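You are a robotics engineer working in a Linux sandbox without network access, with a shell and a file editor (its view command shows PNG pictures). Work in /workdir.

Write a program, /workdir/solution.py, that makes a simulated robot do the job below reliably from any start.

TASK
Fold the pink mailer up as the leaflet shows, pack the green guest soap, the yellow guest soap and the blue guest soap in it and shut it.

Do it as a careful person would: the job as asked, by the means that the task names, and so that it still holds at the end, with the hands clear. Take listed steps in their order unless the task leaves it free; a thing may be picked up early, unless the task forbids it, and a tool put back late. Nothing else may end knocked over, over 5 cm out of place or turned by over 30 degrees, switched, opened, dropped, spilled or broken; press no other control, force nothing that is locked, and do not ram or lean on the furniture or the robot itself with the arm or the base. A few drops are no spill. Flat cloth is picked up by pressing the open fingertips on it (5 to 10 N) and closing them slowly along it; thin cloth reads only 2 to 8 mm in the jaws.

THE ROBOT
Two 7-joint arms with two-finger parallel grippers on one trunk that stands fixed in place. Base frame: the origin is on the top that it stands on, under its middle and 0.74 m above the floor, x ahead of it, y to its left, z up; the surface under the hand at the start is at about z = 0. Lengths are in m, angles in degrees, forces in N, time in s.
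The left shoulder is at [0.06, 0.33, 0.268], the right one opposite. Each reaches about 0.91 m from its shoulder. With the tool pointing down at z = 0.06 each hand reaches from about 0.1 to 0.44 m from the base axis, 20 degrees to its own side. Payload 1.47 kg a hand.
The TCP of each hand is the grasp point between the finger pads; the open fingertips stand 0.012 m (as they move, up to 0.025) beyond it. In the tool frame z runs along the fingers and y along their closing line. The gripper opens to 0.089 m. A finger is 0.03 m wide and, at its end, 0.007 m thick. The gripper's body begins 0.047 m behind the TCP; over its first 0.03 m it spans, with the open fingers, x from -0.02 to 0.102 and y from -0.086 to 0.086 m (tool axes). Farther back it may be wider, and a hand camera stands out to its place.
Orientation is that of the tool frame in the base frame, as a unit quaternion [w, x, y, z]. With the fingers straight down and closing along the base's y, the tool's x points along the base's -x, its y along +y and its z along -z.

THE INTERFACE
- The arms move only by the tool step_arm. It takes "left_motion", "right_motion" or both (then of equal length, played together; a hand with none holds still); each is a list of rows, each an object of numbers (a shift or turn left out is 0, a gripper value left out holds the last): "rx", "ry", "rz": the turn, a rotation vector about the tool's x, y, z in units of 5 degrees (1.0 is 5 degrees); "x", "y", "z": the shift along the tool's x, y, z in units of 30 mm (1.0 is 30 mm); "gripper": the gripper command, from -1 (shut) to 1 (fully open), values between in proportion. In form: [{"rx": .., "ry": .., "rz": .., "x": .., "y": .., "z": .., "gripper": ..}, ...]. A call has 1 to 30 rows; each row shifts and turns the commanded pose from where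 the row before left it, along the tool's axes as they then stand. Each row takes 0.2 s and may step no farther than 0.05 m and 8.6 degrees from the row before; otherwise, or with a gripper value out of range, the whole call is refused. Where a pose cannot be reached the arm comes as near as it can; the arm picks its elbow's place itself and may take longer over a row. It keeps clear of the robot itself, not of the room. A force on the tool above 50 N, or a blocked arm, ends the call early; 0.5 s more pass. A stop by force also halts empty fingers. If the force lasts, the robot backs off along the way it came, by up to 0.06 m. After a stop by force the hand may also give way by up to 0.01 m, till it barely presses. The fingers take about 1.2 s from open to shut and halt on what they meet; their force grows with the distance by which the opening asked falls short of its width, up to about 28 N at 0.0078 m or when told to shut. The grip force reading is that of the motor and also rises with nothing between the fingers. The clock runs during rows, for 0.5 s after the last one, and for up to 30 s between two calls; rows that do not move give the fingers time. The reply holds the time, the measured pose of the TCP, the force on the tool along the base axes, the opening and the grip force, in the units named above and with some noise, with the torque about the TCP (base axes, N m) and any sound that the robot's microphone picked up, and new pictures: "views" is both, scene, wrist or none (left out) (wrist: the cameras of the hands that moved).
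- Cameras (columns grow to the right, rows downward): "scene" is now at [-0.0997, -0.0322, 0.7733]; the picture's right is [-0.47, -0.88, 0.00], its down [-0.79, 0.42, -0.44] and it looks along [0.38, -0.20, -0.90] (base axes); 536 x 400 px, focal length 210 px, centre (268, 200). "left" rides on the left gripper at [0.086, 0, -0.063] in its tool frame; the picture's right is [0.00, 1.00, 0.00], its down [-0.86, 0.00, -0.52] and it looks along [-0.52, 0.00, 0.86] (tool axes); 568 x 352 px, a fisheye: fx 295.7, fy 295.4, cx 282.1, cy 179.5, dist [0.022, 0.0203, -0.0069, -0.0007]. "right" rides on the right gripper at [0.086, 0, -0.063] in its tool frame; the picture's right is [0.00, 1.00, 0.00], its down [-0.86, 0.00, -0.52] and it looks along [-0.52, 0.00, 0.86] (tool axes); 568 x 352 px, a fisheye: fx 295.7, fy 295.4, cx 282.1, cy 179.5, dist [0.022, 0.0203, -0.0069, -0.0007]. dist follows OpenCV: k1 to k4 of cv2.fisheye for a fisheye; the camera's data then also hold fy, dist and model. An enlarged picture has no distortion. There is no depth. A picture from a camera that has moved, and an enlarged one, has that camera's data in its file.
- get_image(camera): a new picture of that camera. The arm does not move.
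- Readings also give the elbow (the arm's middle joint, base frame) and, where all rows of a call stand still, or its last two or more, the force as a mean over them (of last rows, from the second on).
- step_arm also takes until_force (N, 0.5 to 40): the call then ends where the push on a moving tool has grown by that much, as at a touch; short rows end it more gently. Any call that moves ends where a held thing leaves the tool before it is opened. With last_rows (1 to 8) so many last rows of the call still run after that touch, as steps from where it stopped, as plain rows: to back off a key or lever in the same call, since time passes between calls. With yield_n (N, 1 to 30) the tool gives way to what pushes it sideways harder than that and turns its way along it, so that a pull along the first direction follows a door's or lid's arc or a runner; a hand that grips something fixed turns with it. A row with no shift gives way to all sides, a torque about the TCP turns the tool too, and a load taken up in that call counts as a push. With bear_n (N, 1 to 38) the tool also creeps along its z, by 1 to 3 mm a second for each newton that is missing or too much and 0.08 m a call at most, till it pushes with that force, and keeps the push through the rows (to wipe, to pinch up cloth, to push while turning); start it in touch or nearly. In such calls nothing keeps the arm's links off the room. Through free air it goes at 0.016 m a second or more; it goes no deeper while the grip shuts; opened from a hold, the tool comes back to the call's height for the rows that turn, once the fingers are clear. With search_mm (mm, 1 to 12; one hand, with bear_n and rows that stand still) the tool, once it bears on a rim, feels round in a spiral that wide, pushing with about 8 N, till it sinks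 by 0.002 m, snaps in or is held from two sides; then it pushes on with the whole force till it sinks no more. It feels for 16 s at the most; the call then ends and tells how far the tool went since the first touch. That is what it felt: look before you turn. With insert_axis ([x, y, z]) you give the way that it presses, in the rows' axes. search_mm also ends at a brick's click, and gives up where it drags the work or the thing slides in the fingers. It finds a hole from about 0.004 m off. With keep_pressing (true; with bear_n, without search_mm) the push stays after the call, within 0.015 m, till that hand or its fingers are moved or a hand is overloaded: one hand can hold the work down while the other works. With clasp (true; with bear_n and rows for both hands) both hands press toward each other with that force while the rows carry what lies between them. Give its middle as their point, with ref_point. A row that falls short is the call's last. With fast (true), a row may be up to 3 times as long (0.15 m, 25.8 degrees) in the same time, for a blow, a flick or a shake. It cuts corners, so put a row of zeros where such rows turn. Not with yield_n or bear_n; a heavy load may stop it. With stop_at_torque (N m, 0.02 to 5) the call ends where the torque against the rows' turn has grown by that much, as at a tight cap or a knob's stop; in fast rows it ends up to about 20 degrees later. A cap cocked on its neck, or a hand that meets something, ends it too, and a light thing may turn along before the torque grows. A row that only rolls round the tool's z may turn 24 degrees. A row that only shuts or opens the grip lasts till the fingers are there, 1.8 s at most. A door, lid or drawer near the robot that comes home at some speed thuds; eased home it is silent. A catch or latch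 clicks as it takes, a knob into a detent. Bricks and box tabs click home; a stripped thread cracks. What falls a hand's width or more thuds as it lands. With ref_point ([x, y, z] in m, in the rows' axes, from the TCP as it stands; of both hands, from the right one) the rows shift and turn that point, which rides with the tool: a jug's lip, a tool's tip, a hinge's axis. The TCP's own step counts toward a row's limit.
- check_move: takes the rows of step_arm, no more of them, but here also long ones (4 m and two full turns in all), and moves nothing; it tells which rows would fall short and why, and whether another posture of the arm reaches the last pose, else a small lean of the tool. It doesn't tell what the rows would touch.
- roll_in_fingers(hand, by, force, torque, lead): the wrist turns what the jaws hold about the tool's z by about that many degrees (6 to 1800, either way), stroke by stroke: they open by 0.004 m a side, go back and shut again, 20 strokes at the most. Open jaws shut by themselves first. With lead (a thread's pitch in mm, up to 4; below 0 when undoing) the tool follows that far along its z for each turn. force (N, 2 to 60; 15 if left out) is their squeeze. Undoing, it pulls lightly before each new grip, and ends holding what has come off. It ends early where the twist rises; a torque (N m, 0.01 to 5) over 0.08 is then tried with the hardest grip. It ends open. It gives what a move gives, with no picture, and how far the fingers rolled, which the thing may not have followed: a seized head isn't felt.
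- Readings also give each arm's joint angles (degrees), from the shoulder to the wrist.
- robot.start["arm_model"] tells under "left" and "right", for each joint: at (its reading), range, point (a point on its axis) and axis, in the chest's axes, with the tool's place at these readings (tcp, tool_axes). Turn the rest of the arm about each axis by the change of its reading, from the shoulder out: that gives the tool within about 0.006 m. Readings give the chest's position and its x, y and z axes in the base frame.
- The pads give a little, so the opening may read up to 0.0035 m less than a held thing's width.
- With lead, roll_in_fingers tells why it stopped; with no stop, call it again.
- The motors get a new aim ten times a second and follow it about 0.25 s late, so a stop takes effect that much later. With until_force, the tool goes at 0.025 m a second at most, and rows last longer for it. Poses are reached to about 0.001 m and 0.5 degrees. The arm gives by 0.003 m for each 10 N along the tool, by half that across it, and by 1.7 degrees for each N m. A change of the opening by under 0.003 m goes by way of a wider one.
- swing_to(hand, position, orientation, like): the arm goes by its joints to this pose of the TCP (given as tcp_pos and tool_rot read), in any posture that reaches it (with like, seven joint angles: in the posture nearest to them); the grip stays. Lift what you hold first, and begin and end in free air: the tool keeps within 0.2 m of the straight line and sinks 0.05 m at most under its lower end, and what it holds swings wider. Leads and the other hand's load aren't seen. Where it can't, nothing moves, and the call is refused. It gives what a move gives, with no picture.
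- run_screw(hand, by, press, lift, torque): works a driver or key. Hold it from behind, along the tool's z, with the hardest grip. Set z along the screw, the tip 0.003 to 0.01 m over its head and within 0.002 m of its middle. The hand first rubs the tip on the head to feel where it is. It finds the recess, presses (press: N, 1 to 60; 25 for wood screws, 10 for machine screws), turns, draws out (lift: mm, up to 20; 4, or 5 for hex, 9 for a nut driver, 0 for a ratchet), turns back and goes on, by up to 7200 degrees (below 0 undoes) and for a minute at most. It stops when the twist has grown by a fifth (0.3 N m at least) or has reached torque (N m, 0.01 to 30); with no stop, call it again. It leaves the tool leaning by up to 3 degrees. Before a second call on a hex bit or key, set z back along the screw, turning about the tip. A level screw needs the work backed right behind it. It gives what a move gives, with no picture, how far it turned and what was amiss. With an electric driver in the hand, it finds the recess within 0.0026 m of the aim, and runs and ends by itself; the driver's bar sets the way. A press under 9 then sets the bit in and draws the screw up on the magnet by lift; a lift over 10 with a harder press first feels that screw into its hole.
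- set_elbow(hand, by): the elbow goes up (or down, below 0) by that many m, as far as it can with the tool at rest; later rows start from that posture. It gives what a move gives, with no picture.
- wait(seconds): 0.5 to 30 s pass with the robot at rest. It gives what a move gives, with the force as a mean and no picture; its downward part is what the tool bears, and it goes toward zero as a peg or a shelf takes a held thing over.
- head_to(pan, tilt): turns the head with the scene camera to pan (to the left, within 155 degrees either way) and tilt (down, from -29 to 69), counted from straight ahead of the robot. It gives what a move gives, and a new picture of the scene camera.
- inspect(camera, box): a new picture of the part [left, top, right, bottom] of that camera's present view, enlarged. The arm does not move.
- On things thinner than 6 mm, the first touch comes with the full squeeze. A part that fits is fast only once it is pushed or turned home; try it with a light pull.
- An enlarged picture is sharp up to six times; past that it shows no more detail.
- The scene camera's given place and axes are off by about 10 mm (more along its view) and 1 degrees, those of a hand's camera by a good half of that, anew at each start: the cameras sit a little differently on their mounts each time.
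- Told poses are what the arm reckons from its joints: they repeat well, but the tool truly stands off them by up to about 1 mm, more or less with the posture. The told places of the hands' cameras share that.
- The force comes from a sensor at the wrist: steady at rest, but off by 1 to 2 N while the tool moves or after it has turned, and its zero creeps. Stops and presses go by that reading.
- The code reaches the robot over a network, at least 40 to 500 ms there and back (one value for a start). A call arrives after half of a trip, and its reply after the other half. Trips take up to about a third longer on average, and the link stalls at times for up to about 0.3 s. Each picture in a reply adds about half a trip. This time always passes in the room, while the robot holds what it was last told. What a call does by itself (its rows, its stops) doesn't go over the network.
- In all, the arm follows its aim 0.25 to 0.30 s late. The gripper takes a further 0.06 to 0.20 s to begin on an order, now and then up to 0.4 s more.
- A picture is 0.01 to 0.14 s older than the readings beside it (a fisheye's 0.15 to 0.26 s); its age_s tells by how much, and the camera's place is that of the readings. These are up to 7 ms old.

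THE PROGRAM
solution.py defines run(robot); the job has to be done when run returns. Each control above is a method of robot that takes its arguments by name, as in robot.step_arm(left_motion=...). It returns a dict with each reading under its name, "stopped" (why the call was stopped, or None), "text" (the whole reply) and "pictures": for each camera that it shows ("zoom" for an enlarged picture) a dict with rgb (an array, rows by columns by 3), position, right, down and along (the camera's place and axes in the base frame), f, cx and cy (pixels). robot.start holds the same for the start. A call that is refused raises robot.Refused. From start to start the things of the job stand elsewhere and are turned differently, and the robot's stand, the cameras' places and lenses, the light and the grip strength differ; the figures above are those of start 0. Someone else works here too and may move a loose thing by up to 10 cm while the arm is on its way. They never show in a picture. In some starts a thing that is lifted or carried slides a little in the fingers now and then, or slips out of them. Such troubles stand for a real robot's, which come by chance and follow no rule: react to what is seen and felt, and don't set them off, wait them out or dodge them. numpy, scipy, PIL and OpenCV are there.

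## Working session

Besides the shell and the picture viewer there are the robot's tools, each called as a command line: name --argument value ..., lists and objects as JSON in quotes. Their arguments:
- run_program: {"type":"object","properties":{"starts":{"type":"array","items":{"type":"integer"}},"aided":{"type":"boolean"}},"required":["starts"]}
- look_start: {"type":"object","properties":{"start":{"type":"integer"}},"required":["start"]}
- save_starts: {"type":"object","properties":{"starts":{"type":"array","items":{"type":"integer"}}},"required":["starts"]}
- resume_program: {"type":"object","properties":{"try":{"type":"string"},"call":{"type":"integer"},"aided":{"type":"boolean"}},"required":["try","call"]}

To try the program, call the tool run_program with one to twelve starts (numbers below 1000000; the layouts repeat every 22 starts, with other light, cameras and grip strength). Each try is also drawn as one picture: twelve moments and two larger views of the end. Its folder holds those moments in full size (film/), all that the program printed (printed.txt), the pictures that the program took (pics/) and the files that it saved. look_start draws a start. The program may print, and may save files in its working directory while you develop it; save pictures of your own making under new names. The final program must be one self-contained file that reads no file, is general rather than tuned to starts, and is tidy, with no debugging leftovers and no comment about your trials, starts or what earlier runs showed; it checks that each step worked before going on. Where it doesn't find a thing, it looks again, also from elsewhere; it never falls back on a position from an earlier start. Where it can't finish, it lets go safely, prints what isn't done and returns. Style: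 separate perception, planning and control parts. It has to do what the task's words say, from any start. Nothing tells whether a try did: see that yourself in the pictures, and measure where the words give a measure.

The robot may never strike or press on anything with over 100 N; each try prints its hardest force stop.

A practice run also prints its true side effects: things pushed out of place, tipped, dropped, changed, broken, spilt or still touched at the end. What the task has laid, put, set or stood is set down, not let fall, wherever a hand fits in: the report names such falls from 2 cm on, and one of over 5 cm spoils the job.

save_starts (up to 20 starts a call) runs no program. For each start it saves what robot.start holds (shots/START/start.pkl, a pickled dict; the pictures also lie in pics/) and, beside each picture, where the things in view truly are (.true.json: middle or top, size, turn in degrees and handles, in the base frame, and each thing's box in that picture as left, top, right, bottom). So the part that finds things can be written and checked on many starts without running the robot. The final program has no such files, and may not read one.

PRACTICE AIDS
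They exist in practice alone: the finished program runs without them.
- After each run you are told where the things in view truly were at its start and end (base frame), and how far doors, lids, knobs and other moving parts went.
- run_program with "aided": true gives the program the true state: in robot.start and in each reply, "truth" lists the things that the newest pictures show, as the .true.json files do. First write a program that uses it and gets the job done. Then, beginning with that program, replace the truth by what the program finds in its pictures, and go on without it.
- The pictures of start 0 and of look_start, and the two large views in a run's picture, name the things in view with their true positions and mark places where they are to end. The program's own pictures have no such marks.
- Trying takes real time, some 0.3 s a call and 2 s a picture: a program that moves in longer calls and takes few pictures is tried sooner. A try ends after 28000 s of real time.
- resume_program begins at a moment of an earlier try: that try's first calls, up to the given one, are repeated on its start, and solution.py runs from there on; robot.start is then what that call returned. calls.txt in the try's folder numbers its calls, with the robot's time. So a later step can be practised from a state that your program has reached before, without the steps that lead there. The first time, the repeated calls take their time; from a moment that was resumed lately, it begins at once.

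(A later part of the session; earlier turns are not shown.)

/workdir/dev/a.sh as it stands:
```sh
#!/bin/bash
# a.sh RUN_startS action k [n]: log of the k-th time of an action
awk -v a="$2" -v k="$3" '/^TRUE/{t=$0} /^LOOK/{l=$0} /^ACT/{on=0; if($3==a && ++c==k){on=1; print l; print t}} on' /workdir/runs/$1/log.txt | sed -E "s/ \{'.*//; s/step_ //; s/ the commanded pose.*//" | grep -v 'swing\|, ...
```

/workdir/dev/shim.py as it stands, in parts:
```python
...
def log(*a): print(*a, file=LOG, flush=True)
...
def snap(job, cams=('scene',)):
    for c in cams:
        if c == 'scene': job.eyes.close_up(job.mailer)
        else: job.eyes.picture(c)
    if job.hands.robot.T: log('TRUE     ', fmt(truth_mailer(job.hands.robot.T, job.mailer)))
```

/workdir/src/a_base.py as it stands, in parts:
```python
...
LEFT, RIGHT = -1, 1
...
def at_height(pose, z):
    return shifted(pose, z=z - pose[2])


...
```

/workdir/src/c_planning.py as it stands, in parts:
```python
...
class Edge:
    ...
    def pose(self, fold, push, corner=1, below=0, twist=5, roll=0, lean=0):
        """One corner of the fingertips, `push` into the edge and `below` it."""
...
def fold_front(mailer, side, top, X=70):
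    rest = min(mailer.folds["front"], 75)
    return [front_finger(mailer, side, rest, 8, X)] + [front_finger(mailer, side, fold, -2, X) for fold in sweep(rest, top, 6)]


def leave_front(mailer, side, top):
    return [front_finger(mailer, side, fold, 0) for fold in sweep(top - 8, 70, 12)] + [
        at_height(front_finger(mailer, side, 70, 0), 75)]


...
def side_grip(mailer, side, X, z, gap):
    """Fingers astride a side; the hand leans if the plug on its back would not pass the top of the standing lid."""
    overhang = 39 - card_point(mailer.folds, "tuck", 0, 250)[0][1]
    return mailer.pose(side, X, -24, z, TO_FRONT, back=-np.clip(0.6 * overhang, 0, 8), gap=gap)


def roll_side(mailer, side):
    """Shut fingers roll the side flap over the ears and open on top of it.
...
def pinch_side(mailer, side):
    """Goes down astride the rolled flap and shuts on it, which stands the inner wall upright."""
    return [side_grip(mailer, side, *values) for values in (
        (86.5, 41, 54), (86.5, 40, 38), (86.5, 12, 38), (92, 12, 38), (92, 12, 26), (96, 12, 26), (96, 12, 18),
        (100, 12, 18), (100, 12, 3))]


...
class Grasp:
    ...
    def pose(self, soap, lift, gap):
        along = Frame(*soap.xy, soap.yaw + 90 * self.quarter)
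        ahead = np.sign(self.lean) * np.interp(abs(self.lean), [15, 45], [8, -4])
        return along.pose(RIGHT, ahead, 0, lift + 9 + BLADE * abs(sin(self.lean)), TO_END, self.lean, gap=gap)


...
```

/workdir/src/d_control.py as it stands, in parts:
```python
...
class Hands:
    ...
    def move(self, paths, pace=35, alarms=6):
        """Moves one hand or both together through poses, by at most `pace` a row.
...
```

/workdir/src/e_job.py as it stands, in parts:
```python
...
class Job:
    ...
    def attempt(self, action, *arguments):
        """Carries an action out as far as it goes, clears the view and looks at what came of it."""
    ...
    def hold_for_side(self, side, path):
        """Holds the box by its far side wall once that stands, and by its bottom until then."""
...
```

```bash
cd /workdir && sed -n 330,640p src/c_planning.py
```

```text
    """Comes down on the lid and turns it to that slope."""
    def finger(lid, clear=0):
        _, Y, z = card_point({**mailer.folds, "lid": lid}, "lid", 0, 192.5, -HALF_CARD - clear)[0]
        return mailer.pose(side, -25, Y, z, TO_FRONT, at=(BLADE, 0, 0))

    return [finger(mailer.folds["lid"], 10), *map(finger, sweep(mailer.folds["lid"], slope - mailer.folds["back"], 2.5))]


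def is_packed(mailer, soap):
    corners = mailer.local(soap.placed(block_points((-35, 35), (-22.5, 22.5))))
    return (abs(corners - [0, SLOT_Y]) <= [87, 46]).all()


class Grasp:
    """One hand's hold on a soap: `quarter` turns from along it, and a lean toward the hand's camera.

    Fingers that come down with a skew turn the soap square to themselves as they shut.
    """

    def __init__(self, side, quarter, lean, skew):
        self.kind = self.side, self.quarter, self.lean, self.skew = side, quarter, lean, skew
        self.width = SOAP_SIZE[1 - quarter % 2]
        self.span = self.width * cos(skew) + SOAP_SIZE[quarter % 2] * abs(sin(skew))
        self.open, self.tight = min(WIDE, self.span + 21), self.width - 8

    def squared(self, soap):
        return Frame(*soap.xy, soap.yaw + self.skew)

    def pose(self, soap, lift, gap):
        along = Frame(*soap.xy, soap.yaw + 90 * self.quarter)
        ahead = np.sign(self.lean) * np.interp(abs(self.lean), [15, 45], [8, -4])
        return along.pose(RIGHT, ahead, 0, lift + 9 + BLADE * abs(sin(self.lean)), TO_END, self.lean, gap=gap)


class Planner:
    """Chooses places, grasps and postures that keep the arms clear of the room and of the things."""

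    def __init__(self, start):
        self.arms = {side: Arm(start["arm_model"][NAME[side]], np.array(start["chest position"])) for side in NAME}
        self.low, self.high = np.array([-260.0, -425]), np.array([590.0, 425])
        self.scene, self.lead, self.stations, self.failures, self.standing_by = None, LEFT, {}, [], {}
        for side, arm in self.arms.items():
            points = arm.forward(self.best_posture(side, [AHEAD.pose(side, *STANDBY)])[1][None])[0][0]
            self.standing_by[side] = np.linspace(points[:-1], points[1:], 8).reshape(-1, 3)

    def lay_out(self, scene):
        """Sets where the mailer lies for each stage. The lead hand is the one with more of the table beside it."""
        table, self.scene = scene.table, scene
        self.low[1], self.high[1] = min(-440, table.low[1] - 38), max(440, table.high[1] + 38)
        self.lead = LEFT if table.high[1] > -table.low[1] else RIGHT
        aside, edge = -self.lead, table.high[0]
        flat = min(100, table.free_ahead(-5 * aside, 45) - 298, table.free_ahead(10 * aside, 90) - 260)
        if edge < flat + 265:
            flat = max(flat, edge - 175)
        self.stations["flat"] = Frame(flat, 10 * aside, AHEAD.yaw)
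        for name, x, y, from_edge, lane, half_width, from_things in (
                ("lid", 205, 100, 70, 100, 120, 188), ("front", 255, 15, 40, 15, 120, 95),
                (-self.lead, 275, 90, 32, -75, 45, 104), (self.lead, 275, -55, 25, 110, 45, 104),
                ("shut", 275, 130, 25, 130, 110, 80)):
            x = min(x, edge - from_edge, table.free_ahead(lane * aside, half_width) - from_things)
            self.stations[name] = Frame(x, y * aside, AHEAD.yaw)

    def leeway(self, side, joints):
        """How far postures are from the mast, the other arm, where walls may stand and what the joints allow."""
        arm = self.arms[side]
        points, axes, _ = arm.forward(joints)
        (*_, upper, elbow, wrist, _, hand, _), axes = points.swapaxes(0, 1), axes.swapaxes(0, 1)
        links = np.array([upper, elbow + 50 * axes[3], elbow - 50 * axes[3], *np.linspace(elbow, wrist, 5)[1:-1],
                          wrist + 30 * axes[5], wrist - 30 * axes[5], hand])[..., :2]
        room = [(links - self.low).min(2), (self.high - links).min(2), np.linalg.norm(links, axis=2) - 15,
                215 - side * links[..., 1]]
        return np.minimum(np.min(room, (0, 1)) - 50, 4 * arm.play(joints))

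    def way_in(self, side, pose):
        """From a gate on the arm's own side, where it can swing freely, round its base to above a pose."""
        base = BASE[side]
        radius, heading = np.linalg.norm(pose[:2] - base), bearing(pose[:2] - base)
        twist, gate = wrap(pose[3] - heading), 10 * side
        stages = np.linspace([280, gate, CRUISE, gate + np.clip(twist, -140, 140), 0, 0, pose[6]],
                             [radius, heading, max(CRUISE, pose[2]), heading + twist, *pose[4:]],
                             2 + int(abs(gate - heading) / 12))
        return [np.array([*(base + spin(heading)[:, 0] * radius), *rest]) for radius, heading, *rest in stages]

    def rehearse(self, side, path):
        """The best posture at the gate for the way in, along a path and out again."""
        trip = self.way_in(side, path[0]) + path + self.way_in(side, path[-1])[::-1]
        return self.best_posture(side, sampled(trip, 45, 15))

    def best_posture(self, side, poses):
        """The least leeway on the way through some poses, and the posture at the first that leaves most of it."""
        arm = self.arms[side]
        first, reached = arm.postures(poses[0], SWIVELS)
        joints, least = first.copy(), np.where(reached, 30.0, -100)
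        for pose in poses:
            going = least > -40
            if going.any():
                joints[going], reached = arm.follow(joints[going], pose)
                least[going] = np.where(reached, np.minimum(least[going], self.leeway(side, joints[going])), -100)
        least[1:] = np.minimum(least[1:], least[:-1] + 5)           # a swing may end a little short of its swivel
        best = np.argmax(least - 0.1 * abs(SWIVELS - 20))
        return least[best], first[best]

    def is_free(self, side, path, margin=4):
        points = np.vstack([hand_points(pose) for pose in sampled(self.way_in(side, path[0]) + path, 40, 20)])
        room = min(self.scene.room_around(points, BERTH).min(), self.scene.to_soaps(points).min())
        return room > margin and self.rehearse(side, path)[0] > 0

    def turning_places(self):
        """Places in the middle of the table by way of which the flat blank can be turned round."""
        x = min(self.scene.table.high[0] - 75, 250)
        return [Frame(*([x - back, y] - spin(yaw) @ BLANK_MIDDLE), yaw)
                for back in (0, 40, 80) for y in (0, -70, 70) for yaw in range(0, 360, 10)]

    def likely_clasps(self, start, goal):
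        """The clasps that, by a rough test, have room all the way from one place to another."""
        scene, table = self.scene, self.scene.table
        stages = [start.toward(goal, part) for part in np.linspace(0, 1, 7)]
        corners = np.array([stage.placed(BLANK_CORNERS) for stage in stages])
        room = np.minimum(table.at(table.to_thing, corners), scene.to_soaps(corners)).min(1)
        if room.min() < min(10, room[0] - 1):
            return []
        tips = np.stack([stage.placed(CLASPS * [1, 1, 0]) for stage in stages], 2)
        arms = tips[..., :2] - POSTS[1:, None]
        reach, across = np.linalg.norm(arms, axis=-1), (tips[:, 0] - tips[:, 1])[:, None]
        apart = (arms[..., 0] * across[..., 1] - arms[..., 1] * across[..., 0]) / reach
        beyond = (arms * across[..., :2]).sum(-1) / reach * [[-1], [1]]
        good = ((reach > 105) & (reach < 580) & (arms[..., 0] > 0.15 * reach) & (np.maximum(apart, beyond) > 110)
                & (scene.room_around(tips + [0, 0, 80]) > 30))
        return CLASPS[good.all((1, 2))]

    def leans(self, side, spot, stages):
        """The leans at which a finger at that spot keeps its wrist off the arm's base and spares the table's edge."""
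        for lean in (0, 12, -12, 22, -22, 32, -32):
            path = [edge_finger(spot, 90, lean, stage, 8) for stage in stages]
            if (all(np.linalg.norm(drawn_back(pose, 300)[:2] - BASE[side]) > 240 for pose in path)
                    and self.scene.table.spares_edge(path)):
                yield lean

    def clasping_fingers(self, spots, stages):
        """A finger of each hand that can stay at its spot on the blank's edge through those stages, or None."""
        leans, fingers = [list(self.leans(side, spot, stages)) for side, spot in zip(NAME, spots)], {}
        for side, spot, choice in zip(NAME, spots, leans if all(leans) else ()):
            for lean, camera in itertools.product(choice, (90 * side, -90 * side)):
                fingers[side] = functools.partial(edge_finger, spot, camera, lean)
                if self.is_free(side, finger_path(fingers[side], stages)):
                    break
            else:
                return None
        return fingers or None

    def next_slide(self, station):
        """The stages and the two fingers of the first in the shortest series of slides to a station."""
        mailer, count = self.scene.mailer, itertools.count()
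        if lid_chord(mailer.folds) > 8:
            return slide(mailer, mailer, station), {side: functools.partial(tuck_finger, side) for side in NAME}

        def slides_from(start, cost, first):
            for goal in unreached:
                if abs(wrap(goal.yaw - start.yaw)) < 85:
                    left = (goal is not station) * (0.5 + goal.off(station, 400) / 400)
                    heapq.heappush(queue, (cost + left, next(count), cost + 1, start, goal, first))

        queue, unreached = [], [station, *self.turning_places()]
        slides_from(mailer, 0, None)
        while queue:
            *_, cost, start, goal, first = heapq.heappop(queue)
            for spots in self.likely_clasps(start, goal) if goal in unreached else ():
                stages = slide(mailer, start, goal)
                fingers = self.clasping_fingers(spots, stages)
                if fingers:
                    if goal is station:
                        return first or (stages, fingers)
                    unreached.remove(goal)
                    slides_from(goal, cost, first or (stages, fingers))
                    break
        raise Trouble("there is no room to slide the blank")

    def in_the_way(self, soap, margin=25):
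        """Whether a soap lies where the unfolded mailer will be or pass."""
        mailer, points = self.scene.mailer, soap.placed(block_points((-35, 35), (-22.5, 22.5), (0, 0)))
        places = [self.stations[name] for name in ("lid", "front", LEFT, RIGHT)]
        if abs(wrap(mailer.yaw - AHEAD.yaw)) > 85:
            places += self.turning_places()[:36:2]
        if lid_slope(mailer.folds) < 30:
            places += slide(mailer, mailer, self.stations["flat"])
        return Mailer(0, 0, 0).distance(np.vstack([place.local(points) for place in places])).min() < margin

    def _passes(self, colour, grasp, stages, gap):
        """Whether hand and soap keep clear through the stages, each a place of the soap and its lift."""
        scene = self.scene
        hand = np.vstack([hand_points(grasp.pose(soap, lift, gap)) for soap, lift in stages])
        load = [soap.placed(block_points((-35, 35), (-22.5, 22.5), (lift, lift + 20))) for soap, lift in stages if lift > 9]
        points = np.vstack([hand, *load])
        near = points[(np.linalg.norm(points[:, :2] - scene.mailer.xy, axis=1) < 280) & (points[:, 2] < 210)]
        return (min(scene.room_around(points).min(), scene.room_around(hand, BERTH).min()) > 8
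                and scene.to_soaps(points, colour).min() > 2
                and (scene.mailer.distance(near) > np.where(near[:, 2] > 20, 11, 2.5)).all())

    def nearer_side(self, place):
        return min(NAME, key=lambda side: np.linalg.norm(place.xy - BASE[side]))

    def can_carry(self, side, path, margin):
        """Whether an arm has that much leeway on a path, and passes the other arm as it stands by."""
        trip = self.way_in(side, path[0]) + path
        hand = np.array([drawn_back(pose, distance)[:3] for pose in trip for distance in (70, 170, 270)])
        apart = np.linalg.norm(hand[:, None] - self.standing_by[-side], axis=2).min()
        return (apart > 212 or side * path[0][1] < 0) and self.rehearse(side, path)[0] > margin

    def grasps(self, colour, soap, quarters, leans, skews=(0,)):
        """The grasps that have room at a soap: the plainest first, and last those that have failed."""
        sides = [self.nearer_side(soap)] + [-self.nearer_side(soap)] * (abs(soap.xy[1]) < 260).item()
        choices = [Grasp(*kind) for kind in itertools.product(sides, quarters, leans, skews)]
        choices.sort(key=lambda grasp: (self.failures.count((colour, grasp.kind)), sides.index(grasp.side),
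                                        abs(grasp.lean) + 2 * abs(grasp.skew), grasp.width))
        for grasp in (grasp for grasp in choices if grasp.span + 9 < WIDE):
            for grasp.open in (grasp.open, grasp.span + 9):
                if self._passes(colour, grasp, [(grasp.squared(soap), lift) for lift in (0, 9)], grasp.open):
                    if self.can_carry(grasp.side, [grasp.pose(grasp.squared(soap), 0, grasp.open)], 4):
                        yield grasp
                    break

    def route(self, colour, grasp, ending):
        """A short, low and clear way for a soap round the arm's base and on through the stages of `ending`, or None."""
        soap, base = grasp.squared(self.scene.soaps[colour]), BASE[grasp.side]

        def polar(place, lift):
            heading = bearing(place.xy - base)
            return np.array([np.linalg.norm(place.xy - base), heading, wrap(place.yaw + 90 * grasp.quarter - heading), lift])

        def stage(node):
            radius, heading, twist, lift = origin + cell * node
            return Frame(*(base + spin(heading)[:, 0] * radius), heading + twist - 90 * grasp.quarter), lift

        def is_clear(node):
            return self._passes(colour, grasp, [stage(node)], grasp.width)

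        origin, cell = polar(soap, LOW_LIFT), np.array([20, 4, 15, HIGH_LIFT - LOW_LIFT])
        goal, steps = np.round((polar(*ending[0]) - origin) / cell), np.array(list(itertools.product((-1, 0, 1), repeat=4)))
        queue, seen = [(0, 0, [(0, 0, 0, 0)])], set()
        while queue and len(seen) < 1500:
            _, cost, nodes = heapq.heappop(queue)
            last = nodes[-1]
            if last in seen or cost and is_clear(last) and not is_clear(np.mean(nodes[-2:], 0)):
                continue
            seen.add(last)
            if cost and not is_clear(last):
                continue
            if (last == goal).all():
                stages = [(soap, 0), (soap, LOW_LIFT), *map(stage, nodes[1:-1]), *ending]
                path = [grasp.pose(place, lift, grasp.tight) for place, lift in stages]
                return path if self.can_carry(grasp.side, path, 0) else None
            for node in last + steps[last[3] + steps[:, 3] >= 0]:
                spent = cost + np.linalg.norm(node - last) + 0.3 * node[3] ** 2
                heapq.heappush(queue, (spent + 3 * np.linalg.norm(node - goal), spent, nodes + [tuple(node)]))
        return None

    def packing(self, colour):
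        """A grasp and a path that take a soap to a free place in the box, or None."""
        mailer, soaps = self.scene.mailer, self.scene.soaps
        others = [mailer.local(soap.xy)[0] for name, soap in soaps.items() if name != colour and is_packed(mailer, soap)]
        slot = max(SLOTS, key=lambda X: min([abs(X - other) for other in others] + [45]))
        for grasp in self.grasps(colour, soaps[colour], (0, 2), (15,)):
            ending = [(Frame(*mailer.point(X, Y)[:2], mailer.yaw - 90 - 90 * grasp.quarter), lift)
                      for X, Y, lift in ((140 * grasp.side, -20, HIGH_LIFT), (slot, -10, HIGH_LIFT),
                                         (slot, SLOT_Y - 2, HIGH_LIFT), (slot, SLOT_Y, 3))]
            path = self.route(colour, grasp, ending)
            if path:
                return grasp, path
        return None

    def is_handy(self, colour, spot):
        """Whether a soap at that spot lies off the card and is easy to take."""
        return self.scene.mailer.distance(spot.point(0, 0)[None]) > 45 and any(self.grasps(colour, spot, range(4), LEANS[:3]))

    def is_parked(self, colour, spot):
        """Whether a soap at that spot is out of the mailer's way and can be packed from there."""
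        outward = abs(wrap(spot.yaw - bearing(spot.xy - BASE[self.nearer_side(spot)]))) < 91
        return not self.in_the_way(spot, 37) and any(self.grasps(colour, spot, [0 if outward else 2], [15]))

    def spots(self, colour, grasp, is_wanted):
        """Free spots of the wanted kind where a grasp can leave a soap, the nearest first."""
        scene, table, soap, base = self.scene, self.scene.table, grasp.squared(self.scene.soaps[colour]), BASE[grasp.side]
        spots = [(Frame(*(base + spin(heading)[:, 0] * radius), heading + twist), twist)
                 for radius in (180, 210, 250, 290, 330, 370) for heading in range(-100, 101, 5)
                 for twist in range(-180, 180, 45 if radius > 240 else 180)]
        spots.sort(key=lambda entry: entry[0].off(soap, 100) if is_wanted == self.is_handy
                   else entry[0].off(soap, 10) + 120 * abs(sin(entry[1])))
        for spot, _ in spots:
            if (table.at(table.inset, spot.xy) > 42 and table.at(table.to_thing, spot.xy) > 65
                    and spot.off(soap, 35) > 30 and scene.to_soaps(spot.point(0, 0), colour) > 50
                    and np.linalg.norm(drawn_back(grasp.pose(spot, 0, 0), 250)[:2] - base) > 235
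                    and self._passes(colour, grasp, [(spot, 0)], grasp.span + 12) and is_wanted(colour, spot)
                    and self.can_carry(grasp.side, [grasp.pose(spot, 0, grasp.open)], 4)):
                yield spot

    def parking(self, colour):
        """A grasp and a path that set a soap aside, or that first get it out of a tight spot; else None."""
        soap = self.scene.soaps[colour]
        tasks = [(self.is_parked, LEANS, [0]), (self.is_parked if self.is_handy(colour, soap) else self.is_handy,
                                                LEANS + STEEP_LEANS, SKEWS)]
        for is_wanted, leans, skews in tasks:
            for grasp in self.grasps(colour, soap, range(4), leans, skews):
                for spot in itertools.islice(self.spots(colour, grasp, is_wanted), 0, 15, 3):
                    path = self.route(colour, grasp, [(spot, LOW_LIFT), (spot, 0)])
                    if path:
                        return grasp, path
        return None
```

```bash
cd /workdir && for s in 7 2 25 36; do echo "== $s"; dev/a.sh 098_start$s lock_side 1 24 | sed -n '1,3p;10,22p'; done
```

```text
== 7
LOOK #478 (272,-91,-90.2) F=84 B=82 L=13 lFE=96 lBE=97 lO=43 rFE=-13 rBE=-7 4.2s
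TRUE      (271,-92,-90.2) F=84 B=85 L=8 lFE=96 lBE=97 lO=43 rFE=-13 rBE=-10
ACT #478 lock_side [-1]
  #490 t1183 l[-69.8,-89.7,38.9] F[0,-1,0] g0.0 r[75.7,-23.7,2.3] F[1,-2,20] g89.1 
  #491 t1190 l[-193.1,-24.7,68.0] F[-6,-2,6] g0.0 r[75.8,-23.5,2.3] F[2,-1,20] g89.1 
  #492 t1196 l[-70.7,-23.8,62.5] F[0,0,2] g22.8 r[75.8,-23.3,2.1] F[2,-1,19] g89.7 
  #493 t1200 l[-81.0,-23.6,42.6] F[0,-1,2] g54.0 r[75.8,-23.3,2.1] F[2,-1,19] g89.7 
  #494 t1208 l[-100.6,-23.7,14.2] F[-3,-2,7] g9.7 r[75.2,-22.7,2.0] F[0,0,18] g89.7 
  #495 wait t1209 l[-100.7,-23.7,14.1] F[-3,-2,7] g9.7 r[75.0,-22.7,2.0] F[1,0,19] g89.7 
  #496 t1214 l[-100.5,-22.5,3.4] F[-2,2,1] g9.7 r[75.0,-22.7,2.0] F[1,0,19] g89.7 heard: click
  #497 t1216 l[-99.6,-23.7,4.2] F[0,0,0] g24.9 r[75.0,-22.7,2.0] F[1,0,20] g89.7 
  #498 t1217 l[-99.0,-24.1,70.1] F[0,0,0] g24.9 r[75.0,-22.7,1.9] F[1,0,20] g89.7 
  #499 t1218 l[-99.0,-24.0,70.6] F[0,0,0] g0.0 r[75.0,-22.7,2.0] F[1,0,19] g89.7 
  #500 t1223 l[-97.2,-23.7,62.8] F[0,0,0] g0.0 r[75.0,-22.7,1.9] F[1,0,19] g89.7 
  #501 t1226 l[-97.3,-24.4,250.7] F[0,0,0] g0.0 r[75.0,-22.7,1.9] F[1,0,18] g89.7 
  #502 t1229 l[-372.6,62.1,251.1] F[0,0,0] g0.0 r[75.0,-22.7,1.9] F[1,0,19] g89.7 
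== 2
LOOK #381 (272,-92,-90.5) F=85 B=83 L=11 lFE=96 lBE=92 lO=44 rFE=-13 rBE=-9 3.8s
TRUE      (272,-92,-90.5) F=85 B=83 L=8 lFE=96 lBE=92 lO=44 rFE=-12 rBE=-11
ACT #381 lock_side [-1]
  #393 t898 l[-70.5,-89.1,39.3] F[-1,-1,0] g0.0 r[75.7,-23.3,2.5] F[1,-2,20] g89.2 
  #394 t904 l[-192.5,-23.0,67.9] F[-6,-2,5] g0.0 r[75.7,-23.0,2.4] F[1,-1,20] g89.6 
  #395 t911 l[-71.1,-23.1,62.7] F[0,-1,2] g22.0 r[75.7,-23.0,2.4] F[2,-1,20] g89.6 
  #396 t914 l[-81.7,-22.9,42.2] F[-1,-1,1] g53.6 r[75.7,-23.0,2.4] F[2,-1,20] g89.6 
  #397 t916 l[-86.1,-22.5,36.4] F[-1,-1,2] g38.7 r[75.6,-22.7,3.1] F[0,-1,4] g88.8 stopped in row 7 (left hand): the held thing left the tool;
  #398 t918 l[-85.8,-22.5,36.4] F[-1,-1,1] g38.7 r[75.7,-22.5,2.4] F[2,-1,24] g89.2 
  #399 t923 l[-92.7,-23.7,13.3] F[0,-1,1] g29.3 r[75.6,-22.7,2.9] F[0,-1,4] g88.8 stopped in row 16 (left hand): the held thing left the tool;
  #400 t924 l[-92.5,-24.0,12.8] F[-1,-1,1] g26.8 r[75.5,-22.5,2.4] F[2,-2,24] g89.2 
  #401 t927 l[-100.9,-24.4,12.5] F[-5,-1,8] g9.6 r[75.5,-22.4,2.3] F[1,-2,24] g89.2 
  #402 wait t928 l[-101.0,-24.4,12.5] F[-4,-2,8] g9.6 r[75.5,-22.3,2.3] F[1,-2,24] g89.2 
  #403 t933 l[-100.9,-23.5,4.7] F[-4,1,7] g9.2 r[75.6,-22.3,2.3] F[2,-1,24] g89.2 heard: click
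  #404 t935 l[-100.2,-24.5,3.0] F[-2,-1,2] g25.2 r[75.6,-22.3,2.3] F[2,-1,24] g89.2 
  #405 t936 l[-100.3,-24.6,68.5] F[0,-1,0] g25.2 r[75.5,-22.3,2.3] F[2,-1,24] g89.2 
== 25
LOOK #472 (247,90,-90.0) F=85 B=79 L=17 lFE=-13 lBE=-11 rFE=96 rBE=92 rO=44 3.0s
TRUE      (248,91,-90.1) F=85 B=85 L=7 lFE=-12 lBE=-11 rFE=96 rBE=92 rO=44
ACT #472 lock_side [1]
  #484 t1192 l[-76.1,-23.9,2.1] F[0,-1,19] g89.3 r[69.2,-89.7,39.3] F[0,1,0] g0.0 
  #485 t1199 l[-76.1,-23.9,2.0] F[-1,0,19] g89.3 r[191.6,-23.7,68.2] F[5,-1,6] g0.0 
  #486 t1206 l[-76.2,-23.9,2.0] F[-1,-1,19] g89.3 r[70.3,-24.0,62.3] F[-1,1,2] g22.4 
  #487 t1209 l[-76.2,-23.9,2.0] F[-1,-1,20] g89.3 r[80.6,-23.7,41.9] F[0,1,2] g53.6 
  #488 t1215 l[-76.1,-23.9,2.6] F[0,0,2] g88.8 r[91.4,-23.5,13.2] F[-1,1,1] g26.9 stopped in row 21 (right hand): the held thing left the tool;
  #489 t1217 l[-76.1,-23.8,2.1] F[-3,-1,24] g89.3 r[91.4,-23.5,13.1] F[0,1,1] g26.9 
  #490 t1219 l[-75.5,-23.7,2.0] F[-1,-3,24] g89.3 r[100.7,-23.5,13.0] F[2,3,4] g9.1 
  #491 wait t1221 l[-75.5,-23.7,2.0] F[-1,-2,23] g89.3 r[100.8,-23.6,12.9] F[3,1,7] g9.1 
  #492 t1226 l[-75.7,-23.6,2.0] F[-2,-2,23] g89.3 r[100.2,-23.1,9.5] F[8,-2,23] g9.1 heard: click
  #493 t1227 l[-75.7,-23.6,2.0] F[-1,-1,23] g89.3 r[100.6,-24.2,3.4] F[0,0,0] g25.3 
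  #494 t1228 l[-75.7,-23.6,2.0] F[-2,-1,23] g89.3 r[100.1,-24.0,69.4] F[-1,1,0] g25.3 
  #495 t1230 l[-75.7,-23.6,2.0] F[-2,-1,24] g89.3 r[99.7,-24.0,69.2] F[0,0,0] g0.0 
  #496 t1234 l[-75.7,-23.6,2.0] F[-1,-1,23] g89.3 r[98.0,-24.2,61.7] F[0,1,0] g0.0 
== 36
LOOK #452 (245,-90,-90.0) F=83 B=84 L=11 lFE=97 lBE=97 lO=44 rFE=-11 rBE=-12 4.1s
TRUE      (246,-90,-89.9) F=83 B=86 L=7 lFE=97 lBE=97 lO=44 rFE=-11 rBE=-12
ACT #452 lock_side [-1]
  #464 t1169 l[-70.6,-89.6,39.2] F[0,0,-1] g0.0 r[76.1,-23.9,2.2] F[2,-1,19] g89.2 
  #465 t1176 l[-191.6,-24.1,68.7] F[-6,1,5] g0.0 r[76.3,-23.9,2.1] F[2,0,19] g89.2 
  #466 t1182 l[-70.7,-23.9,62.4] F[0,0,1] g22.0 r[75.9,-23.9,2.1] F[3,-1,20] g89.2 
  #467 t1186 l[-81.3,-23.5,42.5] F[-1,0,1] g54.0 r[75.9,-23.9,2.1] F[3,0,20] g89.2 
  #468 t1188 l[-86.2,-23.6,36.9] F[-1,0,0] g39.3 r[75.9,-24.0,2.7] F[1,-1,3] g88.8 stopped in row 7 (left hand): the held thing left the tool;
  #469 t1190 l[-85.5,-23.4,37.7] F[-1,0,1] g38.4 r[76.0,-23.9,2.2] F[2,-2,24] g89.2 
  #470 t1197 l[-100.6,-23.2,13.3] F[-3,1,5] g9.2 r[75.6,-23.7,2.2] F[1,-2,23] g89.2 
  #471 wait t1199 l[-100.5,-23.2,13.3] F[-3,1,5] g9.2 r[75.7,-23.7,2.1] F[1,-2,23] g89.2 
  #472 t1204 l[-100.3,-22.5,6.5] F[-5,0,9] g9.2 r[75.9,-23.6,2.1] F[2,-1,23] g89.2 heard: click
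  #473 t1206 l[-100.1,-23.9,3.5] F[0,0,-1] g25.6 r[75.9,-23.6,2.1] F[2,-1,23] g89.2 
  #474 t1207 l[-99.7,-24.5,70.8] F[0,0,-1] g25.6 r[75.8,-23.6,2.1] F[2,-1,22] g89.2 
  #475 t1209 l[-99.8,-23.3,70.0] F[-1,0,-1] g0.0 r[75.9,-23.6,2.1] F[2,-1,23] g89.2 
  #476 t1214 l[-97.9,-24.1,62.3] F[0,0,-1] g0.0 r[75.9,-23.6,2.1] F[2,-1,23] g89.2 
```

```bash
cd /workdir; ls runs/098_start1 | head -80; ls runs/098_start1/pics | wc -l
```

```text
0030_look.pkl
0035_confirm_soap.pkl
0053_look.pkl
0059_confirm_soap.pkl
0077_look.pkl
0084_confirm_soap.pkl
0101_look.pkl
0108_confirm_soap.pkl
0126_look.pkl
0132_confirm.pkl
0150_look.pkl
0155_confirm.pkl
0178_look.pkl
0184_confirm.pkl
0201_look.pkl
0206_confirm.pkl
0228_look.pkl
0233_confirm.pkl
0247_look.pkl
0254_confirm.pkl
0273_look.pkl
0278_confirm.pkl
0300_look.pkl
0305_confirm.pkl
0319_look.pkl
0323_confirm.pkl
0344_look.pkl
0350_confirm.pkl
0377_look.pkl
0382_confirm.pkl
0401_look.pkl
0406_confirm.pkl
0428_look.pkl
0433_confirm.pkl
0460_look.pkl
0465_confirm.pkl
0491_look.pkl
0496_confirm.pkl
0521_look.pkl
0526_confirm.pkl
0551_look.pkl
calls.txt
film
film.png
joints.txt
log.txt
pics
printed.txt
solution.py
survey.pkl
242
```

```bash
cd /workdir && sed -n 424,432p runs/098_start1/calls.txt | cut -c1-150; cat > /tmp/x.txt <<'EOF'
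RESUME='/workdir/runs/098_start1/0428_look.pkl'; MOST=100
def main(J):
    H=J.hands; real=H.call
    def call(name,**k):
        r=real(name,**k)
        if name in('step_arm','wait') and H.aim[LEFT][2]<66: snap(J)
        return r
    H.call=call
    J.attempt(J.lock_side,LEFT)
EOF
dev/b.sh "$(cat /tmp/x.txt)"; cat dev/b.sh
```

```text
424 950.7 s swing_to
425 950.7 s get_image
426 950.9 s get_image
427 951.0 s get_image
428 951.7 s inspect
429 955.8 s step_arm
430 958.6 s swing_to
431 960.4 s step_arm
432 962.4 s step_arm
#!/bin/bash
# usage: dev/b.sh "TRUTH=1; RESUME='runs/..../0123_look.pkl'; STOP=('fold_ears',1)"
cd /workdir; cat src/*.py > solution.py
echo "
TRUTH=0; FROM=None; RESUME=None; STOP=None; MOST=200
$1
RESUME = RESUME and '/workdir/' + RESUME" >> solution.py
cat dev/shim.py >> solution.py
python3 -c "import ast;ast.parse(open('solution.py').read())"
```

```bash
cd /workdir && sed -i "s#/workdir/runs#runs#" /tmp/x.txt && dev/b.sh "$(cat /tmp/x.txt)"
```

```text
(no output)
```

resume_program --try "098_start1" --call 428 --aided true

```text
start 1: the program ran to its end; ended at 1044 s after 46 calls; force stops 0; side effects: none; picture: runs/099_start1/film.png
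truly, at the start (base frame, m): pink mailer middle [0.142, -0.131, 0.002], turned -84.0 degrees; green guest soap middle [0.297, 0.123, 0.01], turned 48.0 degrees; pink mailer inside top [0.146, -0.131, 0.003], turned -84.0 degrees; yellow guest soap middle [0.017, 0.218, 0.01], turned 141.0 degrees; blue guest soap middle [0.25, -0.337, 0.01], turned -127.0 degrees; mailer leaflet middle [0.519, -0.049, 0.133], turned -94.0 degrees; pink mailer tuck flap middle [0.369, -0.109, 0.002], turned to -0.0 degrees (shut 90.0, open 0.0); pink mailer left lid wing middle [0.286, -0.006, 0.002], turned to 0.0 degrees (shut 90.0, open 0.0); pink mailer lid middle [0.296, -0.116, 0.002], turned to -0.0 degrees (shut 90.0, open 0.0); pink mailer right lid wing middle [0.308, -0.227, 0.002], turned to 0.0 degrees (shut 90.0, open 0.0); pink mailer left back ear middle [0.207, -0.002, 0.002], turned to 0.0 degrees (shut 90.0, open 0.0); coffee soap bar middle [0.378, 0.28, 0.029], turned -92.0 degrees; pink mailer right back ear middle [0.231, -0.246, 0.002], turned to 0.0 degrees (shut 90.0, open 0.0); pink mailer back wall middle [0.22, -0.124, 0.002], turned to -0.0 degrees (shut 90.0, open 0.0); pink mailer right inner wall middle [0.161, -0.319, 0.002], turned to 0.0 degrees (shut 90.0, open 0.0); pink mailer right wall top middle [0.158, -0.291, 0.002], turned to 0.0 degrees (shut 90.0, open 0.0)
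truly, at the end (base frame, m): pink mailer middle [0.272, -0.092, 0.002], turned -91.0 degrees; green guest soap middle [0.306, 0.374, 0.01], turned 10.0 degrees; pink mailer inside top [0.276, -0.092, 0.003], turned -91.0 degrees; yellow guest soap middle [0.217, 0.421, 0.01], turned -150.0 degrees; blue guest soap middle [0.305, -0.374, 0.01], turned 170.0 degrees; pink mailer tuck flap middle [0.32, -0.093, 0.177], turned to 0.1 degrees (shut 90.0, open 0.0); pink mailer right lid wing middle [0.323, -0.204, 0.105], turned to 0.0 degrees (shut 90.0, open 0.0); pink mailer lid middle [0.324, -0.093, 0.104], turned to 7.1 degrees (shut 90.0, open 0.0); pink mailer right back ear middle [0.329, -0.214, 0.026], turned to -12.0 degrees (shut 90.0, open 0.0); coffee soap bar middle [0.378, 0.28, 0.029], turned -92.0 degrees; pink mailer left lid wing middle [0.326, 0.018, 0.105], turned to 0.0 degrees (shut 90.0, open 0.0); pink mailer right front ear middle [0.213, -0.213, 0.026], turned to -11.0 degrees (shut 90.0, open 0.0); pink mailer right wall top middle [0.27, -0.252, 0.002], turned to 0.3 degrees (shut 90.0, open 0.0); pink mailer right outer wall middle [0.271, -0.222, 0.002], turned to 0.0 degrees (shut 90.0, open 0.0); pink mailer right inner wall middle [0.27, -0.281, 0.002], turned to -0.0 degrees (shut 90.0, open 0.0); pink mailer back wall middle [0.325, -0.093, 0.028], turned to 86.0 degrees (shut 90.0, open 0.0)
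truly, parts that move: pink mailer tuck flap turns from 90 (shut) to 0 (open) degrees: -0 at the start, -0.3 to 3.6 on the way, 0.1 at the end; pink mailer left lid wing turns from 90 (shut) to 0 (open) degrees: 0 at the start, 0 to 0 on the way, 0 at the end; pink mailer lid turns from 90 (shut) to 0 (open) degrees: -0 at the start, -0 to 19.2 on the way, 7.1 at the end; pink mailer right lid wing turns from 90 (shut) to 0 (open) degrees: 0 at the start, 0 to 0 on the way, 0 at the end; pink mailer left back ear turns from 90 (shut) to 0 (open) degrees: 0 at the start, -25.9 to 165 on the way, 89.4 at the end; pink mailer right back ear turns from 90 (shut) to 0 (open) degrees: 0 at the start, -25.9 to 0 on the way, -12 at the end; pink mailer back wall turns from 90 (shut) to 0 (open) degrees: -0 at the start, -0 to 146.9 on the way, 86 at the end; pink mailer right inner wall turns from 90 (shut) to 0 (open) degrees: 0 at the start, 0 to 0 on the way, -0 at the end
The mailer is folded, packed and shut.
```

```bash
cd /workdir; dev/a.sh 099_start1 lock_side 1 40 | sed -n '10,40p'
```

```text
  #444 t977 l[-70.0,-90.1,38.9] F[0,0,-1] g0.0 r[75.8,-23.4,2.2] F[0,-2,18] g89.3 
TRUE      (273,-91,-90.3) F=81 B=85 L=7 lFE=101 lBE=90 lO=41 rFE=-11 rBE=-12
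  #446 t984 l[-191.2,-23.7,69.8] F[-6,-1,5] g0.0 r[76.3,-23.4,2.3] F[1,-2,19] g89.3 
  #447 t990 l[-70.8,-24.0,62.2] F[0,0,1] g22.7 r[76.4,-23.3,2.2] F[2,-2,19] g89.3 
TRUE      (274,-92,-90.6) F=87 B=85 L=7 lFE=101 lBE=96 lO=90 lT=71 lI=13 rFE=-11 rBE=-12
  #449 t994 l[-81.6,-23.7,42.0] F[0,0,1] g54.4 r[76.4,-23.3,2.2] F[1,-2,18] g89.6 
TRUE      (274,-92,-90.6) F=87 B=85 L=7 lFE=101 lBE=96 lO=91 lT=92 lI=14 rFE=-11 rBE=-12
  #451 t1002 l[-101.0,-23.7,13.8] F[-4,0,6] g10.4 r[75.9,-22.9,2.2] F[1,0,17] g89.6 
TRUE      (274,-92,-90.6) F=86 B=85 L=7 lFE=90 lBE=90 lO=90 lT=71 lI=109 rFE=-11 rBE=-12
  #453 wait t1004 l[-101.5,-23.7,13.7] F[-4,0,6] g9.1 r[75.9,-22.9,2.2] F[1,0,18] g89.6 
TRUE      (274,-92,-90.6) F=86 B=85 L=7 lFE=90 lBE=90 lO=90 lT=71 lI=109 rFE=-11 rBE=-12
  #455 t1009 l[-101.6,-22.6,5.0] F[-4,1,5] g9.1 r[76.0,-22.9,2.2] F[1,0,18] g89.6 heard: click
TRUE      (274,-92,-90.6) F=86 B=85 L=7 lFE=90 lBE=90 lO=90 lT=82 lI=99 rFE=-11 rBE=-12
  #457 t1010 l[-99.8,-24.4,3.6] F[0,0,0] g24.3 r[76.0,-22.9,2.2] F[1,0,18] g89.6 
TRUE      (274,-92,-90.6) F=86 B=86 L=7 lFE=89 lBE=89 lO=90 lT=82 lI=98 rFE=-11 rBE=-12
  #459 t1012 l[-98.9,-24.2,69.9] F[0,0,0] g24.3 r[76.0,-22.9,2.2] F[1,0,18] g89.6 
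  #460 t1013 l[-99.8,-23.9,70.7] F[0,0,0] g0.0 r[76.0,-22.9,2.2] F[1,0,18] g89.6 
  #461 t1018 l[-96.9,-24.3,62.8] F[0,0,0] g0.0 r[76.0,-22.9,2.2] F[1,0,18] g89.6 
TRUE      (274,-92,-90.6) F=86 B=86 L=7 lFE=89 lBE=89 lO=89 lT=89 lI=90 rFE=-11 rBE=-12
  #463 t1020 l[-97.2,-23.7,250.4] F[-1,0,0] g0.0 r[75.9,-22.9,2.2] F[1,0,18] g89.6 
  #464 t1024 l[-373.6,60.7,250.8] F[-1,0,0] g0.0 r[75.9,-22.9,2.2] F[1,0,17] g89.6 
  #465 t1027 l[-373.7,60.8,250.8] F[0,0,0] g0.0 r[78.7,-26.7,249.8] F[0,-1,-2] g88.8 
  #466 t1029 l[-373.7,60.7,250.7] F[0,0,0] g0.0 r[189.7,63.0,249.1] F[0,-1,-2] g88.8 
LOOK #473 (272,-94,-90.5) F=89 B=83 L=11 lFE=90 lBE=91 lO=89 lT=88 lI=90 rFE=-12 rBE=-9 4.3s
TRUE      (272,-92,-90.6) F=89 B=86 L=7 lFE=90 lBE=91 lO=89 lT=88 lI=90 rFE=-11 rBE=-12
```

```bash
cd /workdir && cat > dev/lk_common.txt <<'EOF'
MOST=100
def walk(J,side,path,pace=35):
    for p in path:
        try: J.hands.move({side:p},pace)
        finally: snap(J)
def begin(J,side):
    m=J.mailer; front = fold_front(m, side, 91) + leave_front(m, side, 91); roll=roll_side(m,side)
    path = front + [at_height(front[-1], 130), at_height(roll[0], 130)] + roll
    J.hands.robot.act='lock_side'; log('ACT #0 lock_side')
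    J.hold_for_side(side, path + pinch_side(m, side)); J.hands.move({side:path}); snap(J)
EOF
cat > /tmp/x.txt <<'EOF'
RESUME='runs/098_start1/0428_look.pkl'
def main(J):
    s=LEFT; m=J.mailer; begin(J,s); G=lambda *a: side_grip(m,s,*a)
    walk(J,s,[G(82,62,54),G(82,52,54),G(82,42,54)],6)
    walk(J,s,[G(86.5,41,54),G(86.5,40,38),G(86.5,33,38),G(86.5,26,38),G(86.5,19,38),G(86.5,12,38),G(92,12,38),G(92,12,32),G(92,12,26),G(96,12,26),G(96,12,18),G(100,12,18),G(100,12,3)],2.5)
EOF
dev/b.sh "$(cat dev/lk_common.txt /tmp/x.txt)"
cat > dev/w.sh <<'EOF'
#!/bin/bash
# compact walk log of the last run
d=$(ls -d /workdir/runs/*_start* | tail -1); [ -n "$1" ] && d=/workdir/runs/$1
awk '/^  #/{p=$0} /^TRUE/{print p " || " $0} /^TROUBLE|Error|stopped|^ACT/{print}' $d/log.txt | sed -E "s/ \{'.*//; s/step_ //; s/ the commanded pose[^|]*//; s/TRUE +\([^)]*\)//; s/ [rl][FB]E=-[0-9]+//g; s/ t[0-9]+ / /; s/ [rl]\[[^]]*\] F(\[[^]]*\]) g(8[89]|9[0-9])\.[0-9]/ H\1/" | cut -c1-200
EOF
chmod +x dev/w.sh
```

```text
(no output)
```

resume_program --try "098_start1" --call 428 --aided true

```text
start 1: the program ran to its end; ended at 1024 s after 58 calls; force stops 0; side effects: mailer is still touched; mailer right side is still touched; mailer left side is still touched; mailer left inner is still touched; picture: runs/100_start1/film.png
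truly, at the start (base frame, m): pink mailer middle [0.142, -0.131, 0.002], turned -84.0 degrees; green guest soap middle [0.297, 0.123, 0.01], turned 48.0 degrees; pink mailer inside top [0.146, -0.131, 0.003], turned -84.0 degrees; yellow guest soap middle [0.017, 0.218, 0.01], turned 141.0 degrees; blue guest soap middle [0.25, -0.337, 0.01], turned -127.0 degrees; mailer leaflet middle [0.519, -0.049, 0.133], turned -94.0 degrees; pink mailer tuck flap middle [0.369, -0.109, 0.002], turned to -0.0 degrees (shut 90.0, open 0.0); pink mailer left lid wing middle [0.286, -0.006, 0.002], turned to 0.0 degrees (shut 90.0, open 0.0); pink mailer lid middle [0.296, -0.116, 0.002], turned to -0.0 degrees (shut 90.0, open 0.0); pink mailer right lid wing middle [0.308, -0.227, 0.002], turned to 0.0 degrees (shut 90.0, open 0.0); pink mailer left back ear middle [0.207, -0.002, 0.002], turned to 0.0 degrees (shut 90.0, open 0.0); coffee soap bar middle [0.378, 0.28, 0.029], turned -92.0 degrees; pink mailer right back ear middle [0.231, -0.246, 0.002], turned to 0.0 degrees (shut 90.0, open 0.0); pink mailer back wall middle [0.22, -0.124, 0.002], turned to -0.0 degrees (shut 90.0, open 0.0); pink mailer right inner wall middle [0.161, -0.319, 0.002], turned to 0.0 degrees (shut 90.0, open 0.0); pink mailer right wall top middle [0.158, -0.291, 0.002], turned to 0.0 degrees (shut 90.0, open 0.0)
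truly, at the end (base frame, m): pink mailer middle [0.274, -0.09, 0.002], turned -90.0 degrees; green guest soap middle [0.306, 0.374, 0.01], turned 10.0 degrees; pink mailer inside top [0.278, -0.09, 0.003], turned -90.0 degrees; yellow guest soap middle [0.217, 0.421, 0.01], turned -150.0 degrees; blue guest soap middle [0.305, -0.374, 0.01], turned 170.0 degrees; pink mailer left front ear middle [0.244, 0.011, 0.028], turned to 89.3 degrees (shut 90.0, open 0.0); pink mailer left inner wall middle [0.275, 0.003, 0.031], turned to 95.1 degrees (shut 90.0, open 0.0); pink mailer left outer wall middle [0.275, 0.014, 0.028], turned to 89.1 degrees (shut 90.0, open 0.0); pink mailer left wall top middle [0.275, 0.011, 0.055], turned to 75.5 degrees (shut 90.0, open 0.0); pink mailer left back ear middle [0.306, 0.01, 0.028], turned to 89.3 degrees (shut 90.0, open 0.0); pink mailer right front ear middle [0.216, -0.211, 0.026], turned to -11.0 degrees (shut 90.0, open 0.0); pink mailer right outer wall middle [0.273, -0.22, 0.002], turned to -0.0 degrees (shut 90.0, open 0.0); pink mailer front wall middle [0.221, -0.089, 0.028], turned to 86.4 degrees (shut 90.0, open 0.0); pink mailer right wall top middle [0.273, -0.25, 0.002], turned to 0.2 degrees (shut 90.0, open 0.0); pink mailer right back ear middle [0.331, -0.212, 0.026], turned to -12.0 degrees (shut 90.0, open 0.0); pink mailer left lid wing middle [0.326, 0.021, 0.105], turned to 0.0 degrees (shut 90.0, open 0.0)
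truly, parts that move: pink mailer tuck flap turns from 90 (shut) to 0 (open) degrees: -0 at the start, -0 to 0.1 on the way, 0.1 at the end; pink mailer left lid wing turns from 90 (shut) to 0 (open) degrees: 0 at the start, 0 to 0 on the way, 0 at the end; pink mailer lid turns from 90 (shut) to 0 (open) degrees: -0 at the start, -0 to 7.2 on the way, 7.2 at the end; pink mailer right lid wing turns from 90 (shut) to 0 (open) degrees: 0 at the start, 0 to 0 on the way, 0 at the end; pink mailer left back ear turns from 90 (shut) to 0 (open) degrees: 0 at the start, 0 to 96.1 on the way, 89.3 at the end; pink mailer right back ear turns from 90 (shut) to 0 (open) degrees: 0 at the start, -12 to 0 on the way, -12 at the end; pink mailer back wall turns from 90 (shut) to 0 (open) degrees: -0 at the start, -0 to 85.3 on the way, 85.3 at the end; pink mailer right inner wall turns from 90 (shut) to 0 (open) degrees: 0 at the start, 0 to 0 on the way, -0 at the end
The mailer is folded, packed and shut.
```

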